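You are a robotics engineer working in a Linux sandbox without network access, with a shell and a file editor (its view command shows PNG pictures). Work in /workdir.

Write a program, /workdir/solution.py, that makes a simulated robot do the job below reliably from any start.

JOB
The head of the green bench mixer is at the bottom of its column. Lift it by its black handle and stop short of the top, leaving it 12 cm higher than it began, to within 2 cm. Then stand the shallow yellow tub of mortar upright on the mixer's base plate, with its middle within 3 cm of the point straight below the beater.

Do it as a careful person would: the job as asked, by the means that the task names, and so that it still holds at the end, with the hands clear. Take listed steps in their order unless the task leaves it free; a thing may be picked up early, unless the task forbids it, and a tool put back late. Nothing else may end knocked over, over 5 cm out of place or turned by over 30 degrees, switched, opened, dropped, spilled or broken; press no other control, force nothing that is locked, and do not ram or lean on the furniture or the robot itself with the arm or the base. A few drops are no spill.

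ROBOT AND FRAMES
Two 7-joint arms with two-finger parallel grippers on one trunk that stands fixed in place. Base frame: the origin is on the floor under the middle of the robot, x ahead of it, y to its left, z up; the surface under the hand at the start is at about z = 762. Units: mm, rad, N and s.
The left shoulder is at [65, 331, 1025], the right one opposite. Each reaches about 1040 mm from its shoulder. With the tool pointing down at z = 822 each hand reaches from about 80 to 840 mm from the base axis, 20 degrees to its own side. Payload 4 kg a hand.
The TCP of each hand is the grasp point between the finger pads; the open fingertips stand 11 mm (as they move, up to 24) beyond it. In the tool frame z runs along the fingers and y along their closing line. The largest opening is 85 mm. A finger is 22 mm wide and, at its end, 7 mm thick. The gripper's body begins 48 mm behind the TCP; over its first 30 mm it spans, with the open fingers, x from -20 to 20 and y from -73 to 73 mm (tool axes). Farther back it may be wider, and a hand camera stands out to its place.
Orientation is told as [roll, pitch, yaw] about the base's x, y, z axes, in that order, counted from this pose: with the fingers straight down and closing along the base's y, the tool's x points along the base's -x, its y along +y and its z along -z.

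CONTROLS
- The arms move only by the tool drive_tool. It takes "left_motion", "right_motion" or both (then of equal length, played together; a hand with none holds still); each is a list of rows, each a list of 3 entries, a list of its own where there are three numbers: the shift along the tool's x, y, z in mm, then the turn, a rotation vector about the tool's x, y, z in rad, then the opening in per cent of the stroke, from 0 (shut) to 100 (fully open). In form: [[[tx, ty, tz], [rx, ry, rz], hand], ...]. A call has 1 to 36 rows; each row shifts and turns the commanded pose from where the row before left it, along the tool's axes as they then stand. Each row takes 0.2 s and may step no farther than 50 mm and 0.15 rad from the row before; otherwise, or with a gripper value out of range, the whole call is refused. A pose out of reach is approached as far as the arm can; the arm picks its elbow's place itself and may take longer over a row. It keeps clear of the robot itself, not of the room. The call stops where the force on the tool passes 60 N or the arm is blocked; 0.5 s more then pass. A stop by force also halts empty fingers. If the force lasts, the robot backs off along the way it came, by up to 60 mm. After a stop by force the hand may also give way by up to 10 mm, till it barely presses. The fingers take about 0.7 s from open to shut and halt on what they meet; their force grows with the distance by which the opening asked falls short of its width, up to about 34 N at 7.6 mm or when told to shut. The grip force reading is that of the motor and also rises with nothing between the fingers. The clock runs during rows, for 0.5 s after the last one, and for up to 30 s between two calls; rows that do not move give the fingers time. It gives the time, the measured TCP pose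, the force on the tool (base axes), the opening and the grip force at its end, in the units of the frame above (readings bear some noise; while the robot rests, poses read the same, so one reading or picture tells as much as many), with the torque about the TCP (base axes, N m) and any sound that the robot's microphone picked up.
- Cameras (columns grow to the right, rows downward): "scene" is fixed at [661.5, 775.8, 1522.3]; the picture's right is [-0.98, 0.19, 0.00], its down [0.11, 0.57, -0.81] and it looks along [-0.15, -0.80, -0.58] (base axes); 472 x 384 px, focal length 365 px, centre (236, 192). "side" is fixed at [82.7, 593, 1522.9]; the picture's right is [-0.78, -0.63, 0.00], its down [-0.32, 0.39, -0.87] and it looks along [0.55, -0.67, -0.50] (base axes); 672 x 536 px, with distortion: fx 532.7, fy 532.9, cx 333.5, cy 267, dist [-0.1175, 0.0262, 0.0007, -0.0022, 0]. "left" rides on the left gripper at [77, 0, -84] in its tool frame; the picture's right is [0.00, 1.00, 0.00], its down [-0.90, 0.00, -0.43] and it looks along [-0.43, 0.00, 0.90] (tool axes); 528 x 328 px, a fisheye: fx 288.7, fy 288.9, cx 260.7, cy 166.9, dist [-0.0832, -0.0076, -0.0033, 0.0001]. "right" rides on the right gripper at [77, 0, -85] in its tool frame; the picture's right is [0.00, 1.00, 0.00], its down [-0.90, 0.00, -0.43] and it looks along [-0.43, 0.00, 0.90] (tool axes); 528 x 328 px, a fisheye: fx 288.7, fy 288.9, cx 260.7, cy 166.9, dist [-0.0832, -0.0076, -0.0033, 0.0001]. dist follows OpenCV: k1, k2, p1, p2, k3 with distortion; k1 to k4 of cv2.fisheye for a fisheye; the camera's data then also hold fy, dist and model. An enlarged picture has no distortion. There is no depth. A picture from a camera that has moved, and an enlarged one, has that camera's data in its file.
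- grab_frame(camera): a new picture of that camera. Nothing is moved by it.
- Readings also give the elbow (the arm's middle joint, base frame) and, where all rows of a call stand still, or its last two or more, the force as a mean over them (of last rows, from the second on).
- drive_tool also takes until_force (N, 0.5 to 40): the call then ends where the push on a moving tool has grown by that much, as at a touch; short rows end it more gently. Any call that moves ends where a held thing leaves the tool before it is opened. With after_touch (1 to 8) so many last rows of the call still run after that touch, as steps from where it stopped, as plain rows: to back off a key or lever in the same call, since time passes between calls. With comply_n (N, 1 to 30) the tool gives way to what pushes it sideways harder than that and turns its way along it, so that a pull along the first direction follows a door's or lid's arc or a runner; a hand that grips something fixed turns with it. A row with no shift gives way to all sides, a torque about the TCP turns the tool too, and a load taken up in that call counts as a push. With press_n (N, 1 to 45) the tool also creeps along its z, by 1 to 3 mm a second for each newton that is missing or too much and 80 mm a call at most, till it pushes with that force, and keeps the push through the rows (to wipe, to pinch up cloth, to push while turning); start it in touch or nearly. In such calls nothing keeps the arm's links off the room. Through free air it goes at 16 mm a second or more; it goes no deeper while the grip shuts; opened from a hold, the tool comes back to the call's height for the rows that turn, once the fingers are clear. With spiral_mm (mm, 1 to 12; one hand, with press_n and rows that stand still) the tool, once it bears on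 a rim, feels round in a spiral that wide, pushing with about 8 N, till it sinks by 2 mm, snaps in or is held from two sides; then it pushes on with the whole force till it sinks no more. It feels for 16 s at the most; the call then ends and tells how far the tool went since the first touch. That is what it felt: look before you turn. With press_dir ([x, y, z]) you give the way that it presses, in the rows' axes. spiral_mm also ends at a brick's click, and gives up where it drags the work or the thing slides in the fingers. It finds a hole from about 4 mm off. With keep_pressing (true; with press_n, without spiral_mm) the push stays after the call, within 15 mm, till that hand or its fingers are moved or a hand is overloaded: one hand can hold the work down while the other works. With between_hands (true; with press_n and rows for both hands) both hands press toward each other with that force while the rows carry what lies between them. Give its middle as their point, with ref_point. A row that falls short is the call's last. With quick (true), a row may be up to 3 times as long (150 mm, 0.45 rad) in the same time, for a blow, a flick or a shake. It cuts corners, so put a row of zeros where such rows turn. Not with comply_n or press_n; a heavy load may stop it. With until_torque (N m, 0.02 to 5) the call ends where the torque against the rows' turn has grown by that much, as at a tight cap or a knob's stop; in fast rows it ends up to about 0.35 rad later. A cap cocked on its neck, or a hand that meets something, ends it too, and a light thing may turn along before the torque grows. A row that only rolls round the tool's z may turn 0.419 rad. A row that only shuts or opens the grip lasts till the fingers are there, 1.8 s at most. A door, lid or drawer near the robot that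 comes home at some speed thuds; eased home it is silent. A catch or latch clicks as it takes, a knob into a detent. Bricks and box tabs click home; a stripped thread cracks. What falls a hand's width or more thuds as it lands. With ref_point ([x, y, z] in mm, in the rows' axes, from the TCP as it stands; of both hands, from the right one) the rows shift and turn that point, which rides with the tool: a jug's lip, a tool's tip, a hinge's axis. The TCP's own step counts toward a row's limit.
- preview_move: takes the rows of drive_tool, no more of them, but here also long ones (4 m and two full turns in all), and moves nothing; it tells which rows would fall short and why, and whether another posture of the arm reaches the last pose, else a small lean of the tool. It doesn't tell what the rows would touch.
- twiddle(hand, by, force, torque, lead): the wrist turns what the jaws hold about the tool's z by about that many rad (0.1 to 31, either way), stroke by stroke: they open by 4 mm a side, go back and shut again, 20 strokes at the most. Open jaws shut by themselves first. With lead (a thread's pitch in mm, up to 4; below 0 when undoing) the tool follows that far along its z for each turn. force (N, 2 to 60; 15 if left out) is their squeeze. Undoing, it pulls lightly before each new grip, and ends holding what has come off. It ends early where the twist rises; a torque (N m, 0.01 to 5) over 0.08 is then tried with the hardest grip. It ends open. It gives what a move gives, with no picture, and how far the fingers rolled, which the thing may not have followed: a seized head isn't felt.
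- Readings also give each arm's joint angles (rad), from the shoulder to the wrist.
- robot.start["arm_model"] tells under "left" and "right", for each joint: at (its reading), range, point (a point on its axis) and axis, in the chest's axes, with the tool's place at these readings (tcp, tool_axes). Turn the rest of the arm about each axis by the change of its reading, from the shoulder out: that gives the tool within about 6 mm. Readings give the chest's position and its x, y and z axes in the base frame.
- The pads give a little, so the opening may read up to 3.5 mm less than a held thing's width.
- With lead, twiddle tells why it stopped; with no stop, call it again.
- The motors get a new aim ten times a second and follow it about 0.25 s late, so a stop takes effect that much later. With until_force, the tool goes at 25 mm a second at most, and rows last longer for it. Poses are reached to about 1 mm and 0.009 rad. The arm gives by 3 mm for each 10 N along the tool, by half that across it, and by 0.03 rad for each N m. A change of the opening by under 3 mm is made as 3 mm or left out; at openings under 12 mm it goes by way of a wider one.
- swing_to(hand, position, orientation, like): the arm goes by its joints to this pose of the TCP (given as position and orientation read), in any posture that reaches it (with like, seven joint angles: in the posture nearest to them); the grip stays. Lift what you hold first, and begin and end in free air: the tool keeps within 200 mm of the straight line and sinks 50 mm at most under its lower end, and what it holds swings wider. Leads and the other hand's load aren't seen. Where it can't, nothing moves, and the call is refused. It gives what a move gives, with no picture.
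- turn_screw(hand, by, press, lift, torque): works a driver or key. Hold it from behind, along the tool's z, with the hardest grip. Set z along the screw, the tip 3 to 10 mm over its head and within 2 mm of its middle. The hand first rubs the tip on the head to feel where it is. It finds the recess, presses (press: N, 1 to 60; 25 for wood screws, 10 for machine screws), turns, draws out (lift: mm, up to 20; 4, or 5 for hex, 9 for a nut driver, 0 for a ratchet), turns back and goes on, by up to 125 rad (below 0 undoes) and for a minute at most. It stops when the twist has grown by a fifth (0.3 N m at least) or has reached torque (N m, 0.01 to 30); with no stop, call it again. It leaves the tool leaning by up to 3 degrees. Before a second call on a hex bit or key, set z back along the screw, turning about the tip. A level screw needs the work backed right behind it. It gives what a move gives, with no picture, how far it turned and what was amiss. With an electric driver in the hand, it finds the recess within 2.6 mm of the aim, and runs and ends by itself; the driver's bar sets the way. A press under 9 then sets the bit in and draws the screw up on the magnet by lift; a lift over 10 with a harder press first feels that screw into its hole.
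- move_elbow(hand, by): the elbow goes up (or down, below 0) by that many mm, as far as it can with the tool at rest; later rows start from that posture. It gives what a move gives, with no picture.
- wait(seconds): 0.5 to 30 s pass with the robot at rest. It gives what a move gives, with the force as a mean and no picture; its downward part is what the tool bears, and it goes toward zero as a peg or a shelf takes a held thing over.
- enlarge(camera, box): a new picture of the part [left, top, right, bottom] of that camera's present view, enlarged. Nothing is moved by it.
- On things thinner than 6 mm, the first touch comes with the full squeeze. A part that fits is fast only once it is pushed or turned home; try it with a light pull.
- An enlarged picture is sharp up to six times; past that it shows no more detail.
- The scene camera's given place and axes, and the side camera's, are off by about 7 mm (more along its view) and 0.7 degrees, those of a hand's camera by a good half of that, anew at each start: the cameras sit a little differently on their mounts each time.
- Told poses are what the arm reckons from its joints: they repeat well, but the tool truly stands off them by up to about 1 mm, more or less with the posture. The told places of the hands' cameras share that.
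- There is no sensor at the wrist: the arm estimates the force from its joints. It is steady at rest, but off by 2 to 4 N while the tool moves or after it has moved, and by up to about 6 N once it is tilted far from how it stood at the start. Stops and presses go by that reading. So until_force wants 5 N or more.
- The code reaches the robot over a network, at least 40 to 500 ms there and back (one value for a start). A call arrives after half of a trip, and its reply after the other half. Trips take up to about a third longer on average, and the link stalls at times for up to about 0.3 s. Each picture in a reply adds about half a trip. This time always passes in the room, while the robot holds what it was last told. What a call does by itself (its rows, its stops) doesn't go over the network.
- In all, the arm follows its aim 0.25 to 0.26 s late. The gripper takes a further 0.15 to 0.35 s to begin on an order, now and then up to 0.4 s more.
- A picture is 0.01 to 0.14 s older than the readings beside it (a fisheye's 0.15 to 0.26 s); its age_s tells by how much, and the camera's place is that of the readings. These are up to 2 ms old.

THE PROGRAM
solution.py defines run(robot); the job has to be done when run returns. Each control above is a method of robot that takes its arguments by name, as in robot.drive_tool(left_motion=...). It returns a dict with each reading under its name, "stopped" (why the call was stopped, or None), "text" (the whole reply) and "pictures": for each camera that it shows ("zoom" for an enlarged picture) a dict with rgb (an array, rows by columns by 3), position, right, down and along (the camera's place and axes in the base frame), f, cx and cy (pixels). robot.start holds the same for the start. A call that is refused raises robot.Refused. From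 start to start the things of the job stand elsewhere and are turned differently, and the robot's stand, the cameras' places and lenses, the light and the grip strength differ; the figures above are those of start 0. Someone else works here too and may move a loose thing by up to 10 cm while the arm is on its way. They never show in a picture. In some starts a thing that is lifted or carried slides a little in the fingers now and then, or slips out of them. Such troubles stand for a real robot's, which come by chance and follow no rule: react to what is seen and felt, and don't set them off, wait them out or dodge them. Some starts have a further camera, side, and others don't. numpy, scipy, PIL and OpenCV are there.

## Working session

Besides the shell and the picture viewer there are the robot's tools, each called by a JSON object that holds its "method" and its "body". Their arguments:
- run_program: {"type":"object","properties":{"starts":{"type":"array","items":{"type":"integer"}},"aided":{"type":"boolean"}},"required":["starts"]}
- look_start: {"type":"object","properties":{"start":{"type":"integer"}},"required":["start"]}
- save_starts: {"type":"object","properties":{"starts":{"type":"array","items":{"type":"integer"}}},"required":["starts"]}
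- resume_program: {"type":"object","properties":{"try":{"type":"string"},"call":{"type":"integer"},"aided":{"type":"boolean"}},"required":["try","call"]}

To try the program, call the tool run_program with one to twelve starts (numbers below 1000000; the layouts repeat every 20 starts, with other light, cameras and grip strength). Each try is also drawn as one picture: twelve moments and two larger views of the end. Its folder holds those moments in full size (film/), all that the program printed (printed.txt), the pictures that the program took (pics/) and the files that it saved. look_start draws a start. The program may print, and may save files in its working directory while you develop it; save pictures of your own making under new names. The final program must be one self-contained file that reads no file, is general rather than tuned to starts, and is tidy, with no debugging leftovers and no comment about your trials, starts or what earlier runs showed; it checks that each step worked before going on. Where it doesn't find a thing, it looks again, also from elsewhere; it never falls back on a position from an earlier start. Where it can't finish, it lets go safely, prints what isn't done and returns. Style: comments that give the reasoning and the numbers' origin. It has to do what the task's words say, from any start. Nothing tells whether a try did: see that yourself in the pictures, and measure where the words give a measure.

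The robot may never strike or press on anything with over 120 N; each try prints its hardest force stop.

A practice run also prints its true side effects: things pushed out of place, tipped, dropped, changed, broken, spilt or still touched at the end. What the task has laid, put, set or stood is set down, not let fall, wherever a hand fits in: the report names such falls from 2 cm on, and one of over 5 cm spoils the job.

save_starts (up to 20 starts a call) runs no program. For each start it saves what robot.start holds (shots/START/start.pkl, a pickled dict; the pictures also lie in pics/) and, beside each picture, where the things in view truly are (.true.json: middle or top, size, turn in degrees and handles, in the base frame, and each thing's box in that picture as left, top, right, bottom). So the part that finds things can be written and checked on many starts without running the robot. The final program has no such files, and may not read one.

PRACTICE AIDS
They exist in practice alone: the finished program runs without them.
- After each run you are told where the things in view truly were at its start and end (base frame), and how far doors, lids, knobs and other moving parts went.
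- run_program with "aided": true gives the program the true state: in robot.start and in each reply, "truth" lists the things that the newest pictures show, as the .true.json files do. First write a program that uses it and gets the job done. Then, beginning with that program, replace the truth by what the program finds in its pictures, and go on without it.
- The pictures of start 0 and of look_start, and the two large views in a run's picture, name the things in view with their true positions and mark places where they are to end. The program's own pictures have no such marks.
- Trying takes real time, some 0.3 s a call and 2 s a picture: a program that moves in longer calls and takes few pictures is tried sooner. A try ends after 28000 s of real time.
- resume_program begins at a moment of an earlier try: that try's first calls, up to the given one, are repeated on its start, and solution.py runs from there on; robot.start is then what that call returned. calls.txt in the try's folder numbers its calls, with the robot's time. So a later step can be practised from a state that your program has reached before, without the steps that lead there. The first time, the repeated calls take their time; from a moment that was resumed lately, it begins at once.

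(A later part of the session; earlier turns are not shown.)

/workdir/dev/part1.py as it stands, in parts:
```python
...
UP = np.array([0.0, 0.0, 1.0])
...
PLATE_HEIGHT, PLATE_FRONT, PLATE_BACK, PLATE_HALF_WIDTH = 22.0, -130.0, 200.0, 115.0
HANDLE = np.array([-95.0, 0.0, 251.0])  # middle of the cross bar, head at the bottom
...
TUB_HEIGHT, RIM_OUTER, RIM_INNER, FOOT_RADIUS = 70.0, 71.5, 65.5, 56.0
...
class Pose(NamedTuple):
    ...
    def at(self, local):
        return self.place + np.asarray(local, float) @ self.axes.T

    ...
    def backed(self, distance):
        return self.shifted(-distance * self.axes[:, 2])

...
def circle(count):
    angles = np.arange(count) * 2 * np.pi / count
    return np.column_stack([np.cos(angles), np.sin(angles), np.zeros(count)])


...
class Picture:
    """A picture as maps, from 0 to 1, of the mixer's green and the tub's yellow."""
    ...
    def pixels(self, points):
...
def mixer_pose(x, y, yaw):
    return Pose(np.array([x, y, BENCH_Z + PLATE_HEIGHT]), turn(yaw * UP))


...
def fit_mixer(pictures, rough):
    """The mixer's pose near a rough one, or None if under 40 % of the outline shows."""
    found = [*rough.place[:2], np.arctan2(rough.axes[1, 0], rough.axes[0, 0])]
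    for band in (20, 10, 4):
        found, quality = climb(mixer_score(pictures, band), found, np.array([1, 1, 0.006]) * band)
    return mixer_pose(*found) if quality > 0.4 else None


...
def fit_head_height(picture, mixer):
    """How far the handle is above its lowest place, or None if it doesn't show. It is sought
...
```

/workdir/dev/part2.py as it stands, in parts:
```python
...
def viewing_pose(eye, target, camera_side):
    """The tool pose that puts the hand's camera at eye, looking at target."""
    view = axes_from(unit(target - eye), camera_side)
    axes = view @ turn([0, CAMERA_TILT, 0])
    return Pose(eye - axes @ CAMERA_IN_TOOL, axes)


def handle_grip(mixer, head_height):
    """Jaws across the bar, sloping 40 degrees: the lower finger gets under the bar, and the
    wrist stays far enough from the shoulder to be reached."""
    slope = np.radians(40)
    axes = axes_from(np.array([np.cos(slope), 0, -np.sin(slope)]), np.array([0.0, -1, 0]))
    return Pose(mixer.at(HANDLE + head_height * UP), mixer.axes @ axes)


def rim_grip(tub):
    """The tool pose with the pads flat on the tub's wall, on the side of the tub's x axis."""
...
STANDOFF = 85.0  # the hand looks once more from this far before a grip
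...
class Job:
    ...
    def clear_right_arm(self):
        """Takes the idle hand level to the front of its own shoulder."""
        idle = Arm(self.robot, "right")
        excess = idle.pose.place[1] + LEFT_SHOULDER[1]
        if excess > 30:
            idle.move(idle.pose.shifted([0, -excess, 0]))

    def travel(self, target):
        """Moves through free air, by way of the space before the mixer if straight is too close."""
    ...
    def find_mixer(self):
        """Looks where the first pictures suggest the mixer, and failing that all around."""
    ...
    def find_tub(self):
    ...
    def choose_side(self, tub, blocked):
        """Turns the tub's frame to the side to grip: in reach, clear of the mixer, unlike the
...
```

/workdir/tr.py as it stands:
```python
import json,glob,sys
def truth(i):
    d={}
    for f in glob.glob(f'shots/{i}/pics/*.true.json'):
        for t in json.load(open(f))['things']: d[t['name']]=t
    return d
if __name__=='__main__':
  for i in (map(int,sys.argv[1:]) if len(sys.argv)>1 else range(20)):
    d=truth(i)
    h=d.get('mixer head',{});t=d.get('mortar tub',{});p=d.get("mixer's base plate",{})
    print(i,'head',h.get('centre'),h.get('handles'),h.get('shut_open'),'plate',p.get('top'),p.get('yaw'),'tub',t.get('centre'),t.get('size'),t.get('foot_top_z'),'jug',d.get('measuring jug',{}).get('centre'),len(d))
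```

```bash
cd /workdir && cat dev/lib.py dev/sheet.py dev/tv.py; cat runs/007_start8/log.txt | cut -c1-260; ls runs/007_start8
```

```text
import numpy as np, cv2, pickle
from scipy.spatial.transform import Rotation as Rot
R0=np.diag([-1.,1.,-1.])
def unit(v):
    v=np.asarray(v,float); return v/np.linalg.norm(v,axis=-1,keepdims=True)
def rpy2R(o): return Rot.from_euler('xyz',o).as_matrix()@R0
def R2rpy(R): return Rot.from_matrix(R@R0.T).as_euler('xyz')
def frame(z,xh):
    z=unit(z); x=unit(np.asarray(xh,float)-np.dot(xh,z)*z); return np.column_stack([x,np.cross(z,x),z])
CAM=np.array([77,0,-84.])
def campose(c,t,up=(0,0,1)):
    a=unit(np.subtract(t,c)); u=unit(np.asarray(up,float)-np.dot(up,a)*a)
    z=0.903*a+0.429*u; R=frame(z,u)
    return np.asarray(c,float)-R@CAM,R
def project(p,P):
    A=np.array([p['right'],p['down'],p['along']]); q=(np.asarray(P,float)-p['position'])@A.T
    x=q[...,0]/q[...,2]; y=q[...,1]/q[...,2]; m=p.get('model')
    if m=='fisheye':
        r=np.hypot(q[...,0],q[...,1])+1e-9; th=np.arctan2(r,q[...,2]); k=p['dist']
        d=th*(1+k[0]*th**2+k[1]*th**4+k[2]*th**6+k[3]*th**8); x=q[...,0]/r*d; y=q[...,1]/r*d
    elif m=='radial':
        k=p['dist']; r2=x*x+y*y; s=1+k[0]*r2+k[1]*r2**2+k[4]*r2**3
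        x,y=x*s+2*k[2]*x*y+k[3]*(r2+2*x*x),y*s+k[2]*(r2+2*y*y)+2*k[3]*x*y
    return np.stack([p['cx']+p['f']*x,p['cy']+p.get('fy',p['f'])*y],-1)
def rays(p,uv):
    uv=np.asarray(uv,float).reshape(-1,1,2); K=np.array([[p['f'],0,p['cx']],[0,p.get('fy',p['f']),p['cy']],[0,0,1.]]); m=p.get('model')
    if m=='fisheye': n=cv2.fisheye.undistortPoints(uv,K,np.array(p['dist'],float))
    else: n=cv2.undistortPoints(uv,K,np.array(p['dist'],float) if m else None)
    n=np.c_[n.reshape(-1,2),np.ones(len(n))]
    return unit(n@np.array([p['right'],p['down'],p['along']]))
class Arm:
    def __init__(s,robot,h='left'):
        s.r=robot; s.h=h; s.last=robot.start; s.n=0
    @property
    def p(s): return np.array(s.last[s.h+'_position'],float)
    @property
    def R(s): return rpy2R(s.last[s.h+'_orientation'])
    def rows(s,p,R,g,step=45,turn=0.14,p0=None,Ra=None):
        p0=s.p if p0 is None else p0; Ra=s.R if Ra is None else Ra
        R=Ra if R is None else R
        w=Rot.from_matrix(Ra.T@R).as_rotvec(); d=np.asarray(p,float)-p0
        n=int(max(1,np.ceil(np.linalg.norm(d)/step),np.ceil(np.linalg.norm(w)/turn)))
        return [[((Ra@Rot.from_rotvec(w*i/n).as_matrix()).T@d/n).tolist(),(w/n).tolist(),g] for i in range(n)]
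    def drive(s,rows,**k):
        for i in range(0,len(rows),36):
            s.last=s.r.drive_tool(**{s.h+'_motion':rows[i:i+36]},**k)
            if s.last['stopped']: break
        s.show(); return s.last
    def show(s,t=''):
        l=s.last;h=s.h
        print(t,'t',l['clock'],'p',l[h+'_position'],'o',l[h+'_orientation'],'F',l[h+'_force'],'T',l[h+'_ft_torque'],'gap',l[h+'_finger_gap'],l[h+'_grasp_force'],'q',l[h+'_joint angles'],'el',l[h+'_elbow'],l['stopped'],l.get('sound'))
    def move(s,p,R=None,g=100,step=45,turn=.14,**k): return s.drive(s.rows(p,R,g,step,turn),**k)
    def swing(s,p,R,like=None):
        k={} if like is None else dict(like=list(like))
        s.last=s.r.swing_to(hand=s.h,position=list(map(float,p)),orientation=R2rpy(R).tolist(),**k); s.show('swing')
    def snap(s,name,cam=None,box=None):
        cam=cam or s.h
        r=s.r.grab_frame(camera=cam) if box is None else s.r.enlarge(camera=cam,box=[int(b) for b in box])
        p=dict(r['pictures'][cam if box is None else 'zoom']); p['truth']=r.get('truth')
        pickle.dump(p,open(name+'.pkl','wb')); return p
def thing(r,name):
    t=r['truth']; t=t['things'] if isinstance(t,dict) and 'things' in t else t
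    for x in t:
        if x['name']==name: return x
import sys,cv2,numpy as np,pickle
out=sys.argv[1]; cols=int(sys.argv[2]); w=int(sys.argv[3]); ims=[]
for f in sys.argv[4:]:
    im=pickle.load(open(f,'rb'))['rgb'][:,:,::-1] if f.endswith('pkl') else cv2.imread(f)
    im=cv2.resize(im,(w,int(w*im.shape[0]/im.shape[1])),interpolation=cv2.INTER_CUBIC if w>im.shape[1] else cv2.INTER_AREA)
    im=(255*(im/255.)**0.75).astype(np.uint8)
    cv2.putText(im,f[-34:],(3,14),0,0.45,(0,255,255),1); ims.append(im)
rows=[]
for i in range(0,len(ims),cols):
    r=ims[i:i+cols]; h=max(x.shape[0] for x in r)
    r=[np.pad(x,((0,h-x.shape[0]),(0,0),(0,0))) for x in r]+[np.zeros((h,w,3),np.uint8)]*(cols-len(r))
    rows.append(np.hstack(r))
cv2.imwrite(out,np.vstack(rows))
import sys,glob,pickle,time; sys.path.insert(0,'dev'); sys.path.insert(0,'.')
import part1 as S
from part1 import *
from tr import truth
np.set_printoptions(precision=1,suppress=True,linewidth=200)
L=lambda f:pickle.load(open(f,'rb'))
Q=[0]; og=S.best_on_grid
def bg(*a):
    r=og(*a); Q[0]=r[1]; return r
S.best_on_grid=bg
ol=S.least_squares
def ls(*a,**k):
    r=ol(*a,**k); Q[0]=np.sum(abs(r.fun)<2.5)/144; return r
S.least_squares=ls
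def stat(n,a):
    a=np.array(a,float); print(n,len(a),'mean',np.nanmean(a,0),'min',np.nanmin(a,0),'max',np.nanmax(a,0),'nan',np.isnan(a).any(1).sum())
R={}
def add(n,*v): R.setdefault(n,[]).append(np.r_[v+(Q[0]*100,)])
yaw=lambda m:np.degrees(np.arctan2(m.axes[1,0],m.axes[0,0]))
nan=np.nan
if 'a' in sys.argv[1]:
  for i in range(40):
    s=L(f'shots/{i}/start.pkl'); t=truth(i); B=np.array(t["mixer's base plate"]['top']); T=np.array(t['mortar tub']['centre'])+[0,0,35]
    P={c:Picture(p) for c,p in s['pictures'].items()}
    t0=time.time(); m=search_mixer([P['scene'],P['left']]); add('search',m.place[:2]-B[:2],yaw(m),time.time()-t0)
    M=mixer_pose(*B[:2],0)
    for c in P:
        t0=time.time(); u=search_tub(P[c],M); add('tub_'+c,u.place-T if u else [nan]*3,time.time()-t0)
if 'b' in sys.argv[1]:
  for d in sorted(glob.glob('runs/00[34]_*')):
    t=truth(int(d.split('start')[1])%20); B=np.array(t["mixer's base plate"]['top']); M=mixer_pose(*B[:2],0)
    for n in 's0 s1 h0 h3 t0 t1 t5 t7 t8 t11 t12'.split():
        p=L(f'{d}/{n}.pkl'); P=Picture(p); tt={x['name']:x for x in p['truth']}
        if n in 's0 s1 h0 h3 t0'.split():
            m=fit_mixer([P],mixer_pose(B[0]+15,B[1]-15,.1)); add('plate_'+n,np.r_[m.place[:2]-B[:2],yaw(m)] if m else [nan]*3)
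        if n in 's0 s1 h0 h3'.split():
            h=fit_head_height([P],M); add('head_'+n,nan if h is None else h-tt['mixer head']['now'])
        if n[0]=='t':
            T=np.array(tt['mortar tub']['centre'])+[0,0,35]
            u=search_tub(P,M); add('search_'+n,u.place-T if u else [nan]*3)
            if n in('t0','t1','t11','t12'): u=fit_tub(P,u,True); add('flat_'+n,u.place-T if u else [nan]*3)
            u=fit_tub(P,Pose(T+[8,-8,10],turn([.1,.1,0]))); add('free_'+n,np.r_[u.at([0,0,-35])+[0,0,35]-T,np.degrees(tilt_of(u))-tt['mortar tub']['tilt']] if u else [nan]*4)
for k in sorted(R): stat(k,R[k])
1 drive clear_right_arm t=3.2 p=[301.9,225.1,1265.3] F=[0.4,-1.2,-0.6] gap=85.3 q=[1.1,-0.1,0.6,1.2,0.1,2.0,2.7] 
2 swing swing<find_mixer t=11.0 p=[404.6,224.7,1250.7] F=[1.4,-1.4,-0.7] gap=85.3 q=[-1.2,0.3,-2.1,1.4,0.5,1.6,2.4] 
4 grab_ look<find_mixer HEAD 0.0 TRUE [646.0, 34.0, 797.0] tilt 0
     fit_mixer [777.5 227.2 784. ] tilt 0.0 yaw 0.3
6 drive travel<measure_head<raise_head t=16.3 p=[617.3,227.1,1089.4] F=[-0.5,0.7,-0.9] gap=48.4 q=[-0.2,0.2,-0.6,1.9,1.1,0.4,0.3] 
8 grab_ look<measure_head<raise_head HEAD 0.0 TRUE [646.0, 34.0, 797.0] tilt 0
     fit_mixer None
     fit_head_height None
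10 drive travel<measure_head<raise_head t=18.8 p=[586.5,226.1,1115.1] F=[0.2,0.0,-0.5] gap=48.4 q=[-0.3,0.1,-0.7,1.9,0.9,0.4,0.5] 
12 grab_ look<measure_head<raise_head HEAD 0.0 TRUE [646.0, 34.0, 797.0] tilt 0
     fit_mixer None
     fit_head_height None
14 drive travel<measure_head<raise_head t=21.3 p=[556.4,225.7,1141.6] F=[-0.2,0.2,-0.2] gap=48.4 q=[-0.4,-0.0,-0.7,1.9,0.6,0.5,0.8] 
16 grab_ look<measure_head<raise_head HEAD 0.0 TRUE [646.0, 34.0, 797.0] tilt 0
     fit_mixer None
     fit_head_height None
calls.txt
film
film.png
log.txt
p004.pkl
p008.pkl
p012.pkl
p016.pkl
pics
printed.txt
solution.py
```

```bash
cd /workdir && cat > tmp/g.py <<'E'
import sys,pickle; sys.path.insert(0,'dev')
from part1 import *
rows=[]
for f in sys.argv[2:]:
    p=pickle.load(open(f,'rb')); P=Picture(p)
    rows.append(np.hstack([p['rgb'][:,:,::-1],np.dstack([0*P.green,np.maximum(P.green,P.yellow),P.yellow])*255]).astype(np.uint8))
    print(f,p['rgb'].reshape(-1,3).mean(0))
cv2.imwrite(sys.argv[1],np.vstack(rows))
E
python3 tmp/g.py tmp/g.png runs/007_start8/p0{04,08,16}.pkl
```

```text
runs/007_start8/p004.pkl [78.79307557 65.89906111 54.98359548]
runs/007_start8/p008.pkl [60.55875831 57.40626155 46.39321762]
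runs/007_start8/p016.pkl [67.54231338 61.31333726 49.78281481]
```

View /workdir/tmp/g.png

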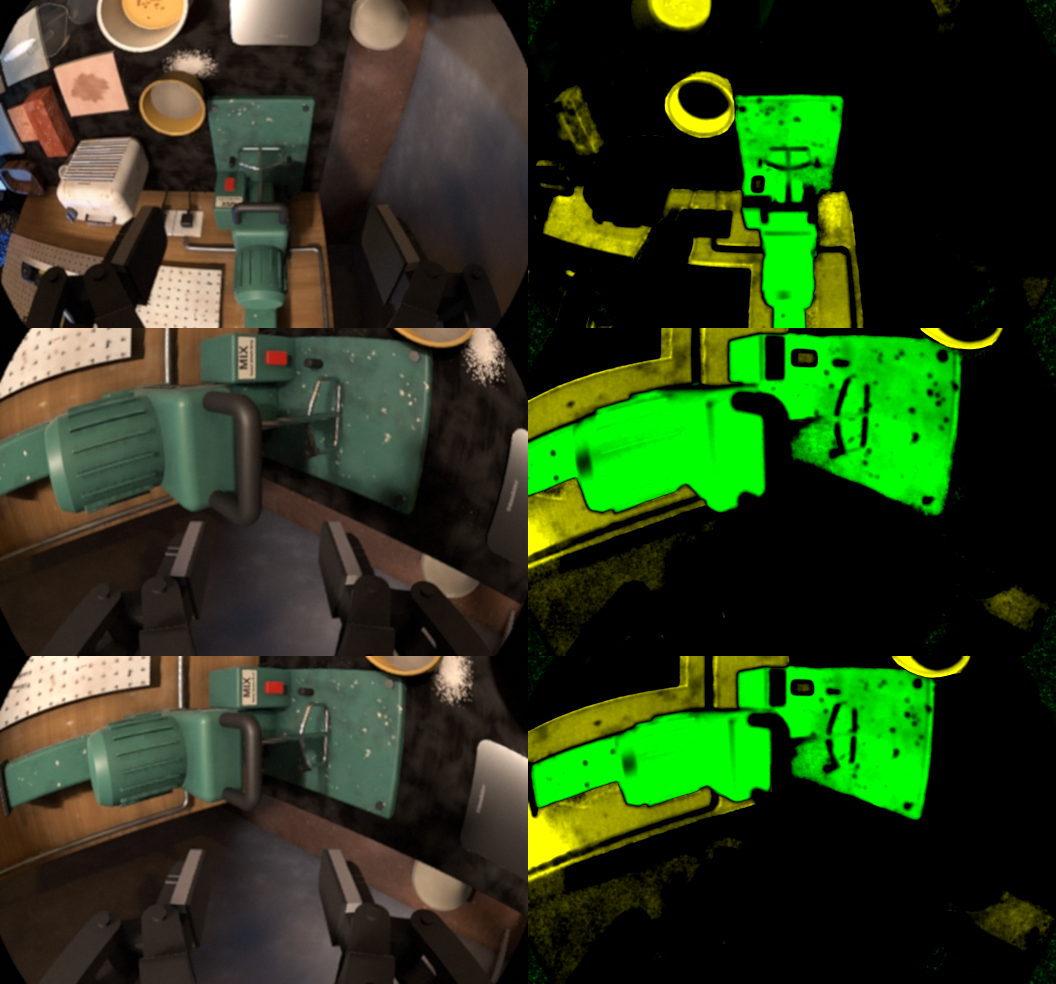

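```bash
cd /workdir && cat > tmp/o.py <<'E'
import sys,pickle; sys.path.insert(0,'dev'); sys.path.insert(0,'.')
from part1 import *
from tr import truth
rows=[]
for f in sys.argv[2:]:
    p=pickle.load(open(f,'rb')); P=Picture(p)
    k=int(f.split('start')[1].split('/')[0]); B=np.array(truth(k%20)["mixer's base plate"]['top']); M=mixer_pose(*B[:2],0)
    tt={x['name']:x for x in p['truth']}; h=tt['mixer head']['now'] if 'mixer head' in tt else 0
    im=cv2.resize((255*(p['rgb'][:,:,::-1]/255)**.6).astype(np.uint8),None,fx=2,fy=2,interpolation=cv2.INTER_CUBIC)
    pts=[(PLATE_FRONT,y,0) for y in range(-115,116,10)]+[(x,s*115,0) for s in(-1,1) for x in range(-130,200,10)]+[HANDLE+[0,y,h] for y in range(-39,40,6)]+[HANDLE+[x,s*39,h] for s in(-1,1) for x in range(0,45,6)]
    if 'mortar tub' in tt: pts+=list(np.array(tt['mortar tub']['centre'])+[0,0,35]+RIM_OUTER*circle(40)-B)
    u,v=P.pixels(M.at(np.array(pts,float)))
    for a,b in zip(u,v): cv2.circle(im,(int(2*a+1),int(2*b+1)),1,(0,0,255),-1)
    rows.append(im)
    m=fit_mixer([P],M); print(f,m and m.place-B,fit_head_height(P,M),h)
cv2.imwrite(sys.argv[1],np.vstack(rows))
E
python3 tmp/o.py tmp/g.png runs/007_start8/p0{04,08}.pkl
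```

```text
runs/007_start8/p004.pkl [-12.5    7.25   0.  ] -8.0 0.0
runs/007_start8/p008.pkl [-3.   -4.75  0.  ] 1.0 0.0
```

View /workdir/tmp/g.png

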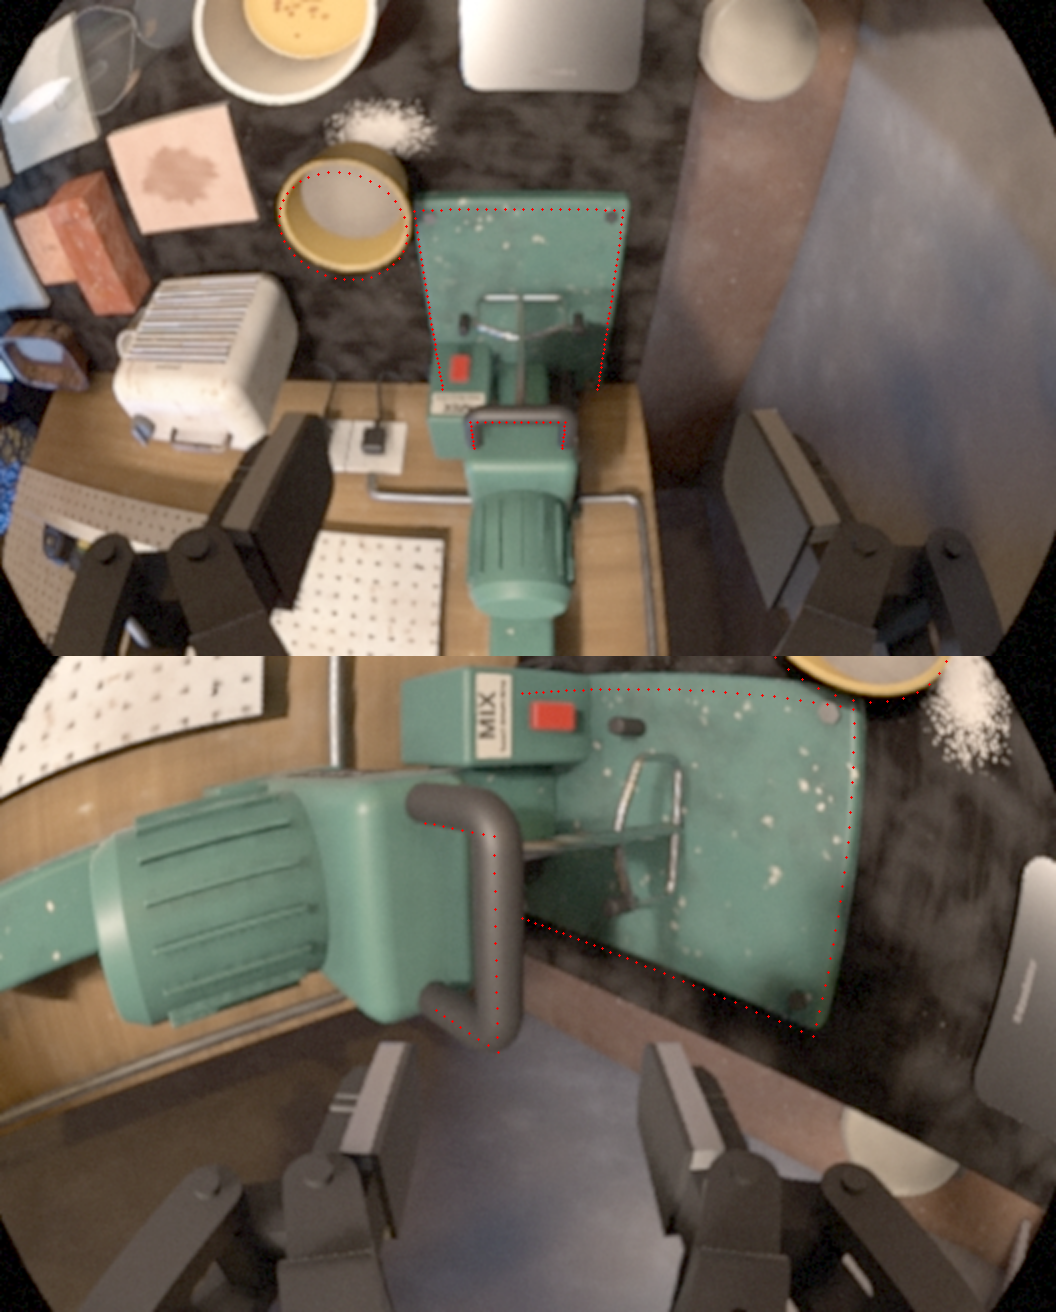

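```bash
cd /workdir && cat > dev/collect.py <<'E'

import pickle as _pk
def run(robot):
    job=Job(robot); job.clear_right_arm(); job.find_mixer(); arm=job.arm; M=job.mixer
    def snap(n):
        robot.wait(seconds=0.5); r=robot.grab_frame(camera='left'); p=dict(r['pictures']['left']); p['truth']=r.get('truth'); _pk.dump(p,open(n+'.pkl','wb'))
        open('log.txt','a').write(f"{n} {arm.reading['clock']} {arm.reading['left_joint angles']}\n")
    snap('v0')
    for n,eye,tg,side in (('down',(-260,0,300),(-30,0,60),-UP),('handle',None,None,None),('right',(-260,0,450),(-30,0,100),np.array([0,-1.,0])),('far',(-260,30,520),(-30,0,170),UP),('near',(-240,0,260),(-30,0,0),UP)):
        pose=handle_grip(M,0).backed(STANDOFF) if eye is None else viewing_pose(M.at(eye),M.at(tg),side)
        if not job.travel(pose): print('no',n)
        snap(n)
    tub=job.find_tub(); snap('tub')
    job.head_height=120; t=job.choose_side(tub,[]); job.head_height=0
    if not job.travel(rim_grip(t).backed(STANDOFF)): print('no standoff')
    snap('stand')
E
cat dev/part1.py dev/part2.py dev/collect.py > solution.py
```

```text
(no output)
```

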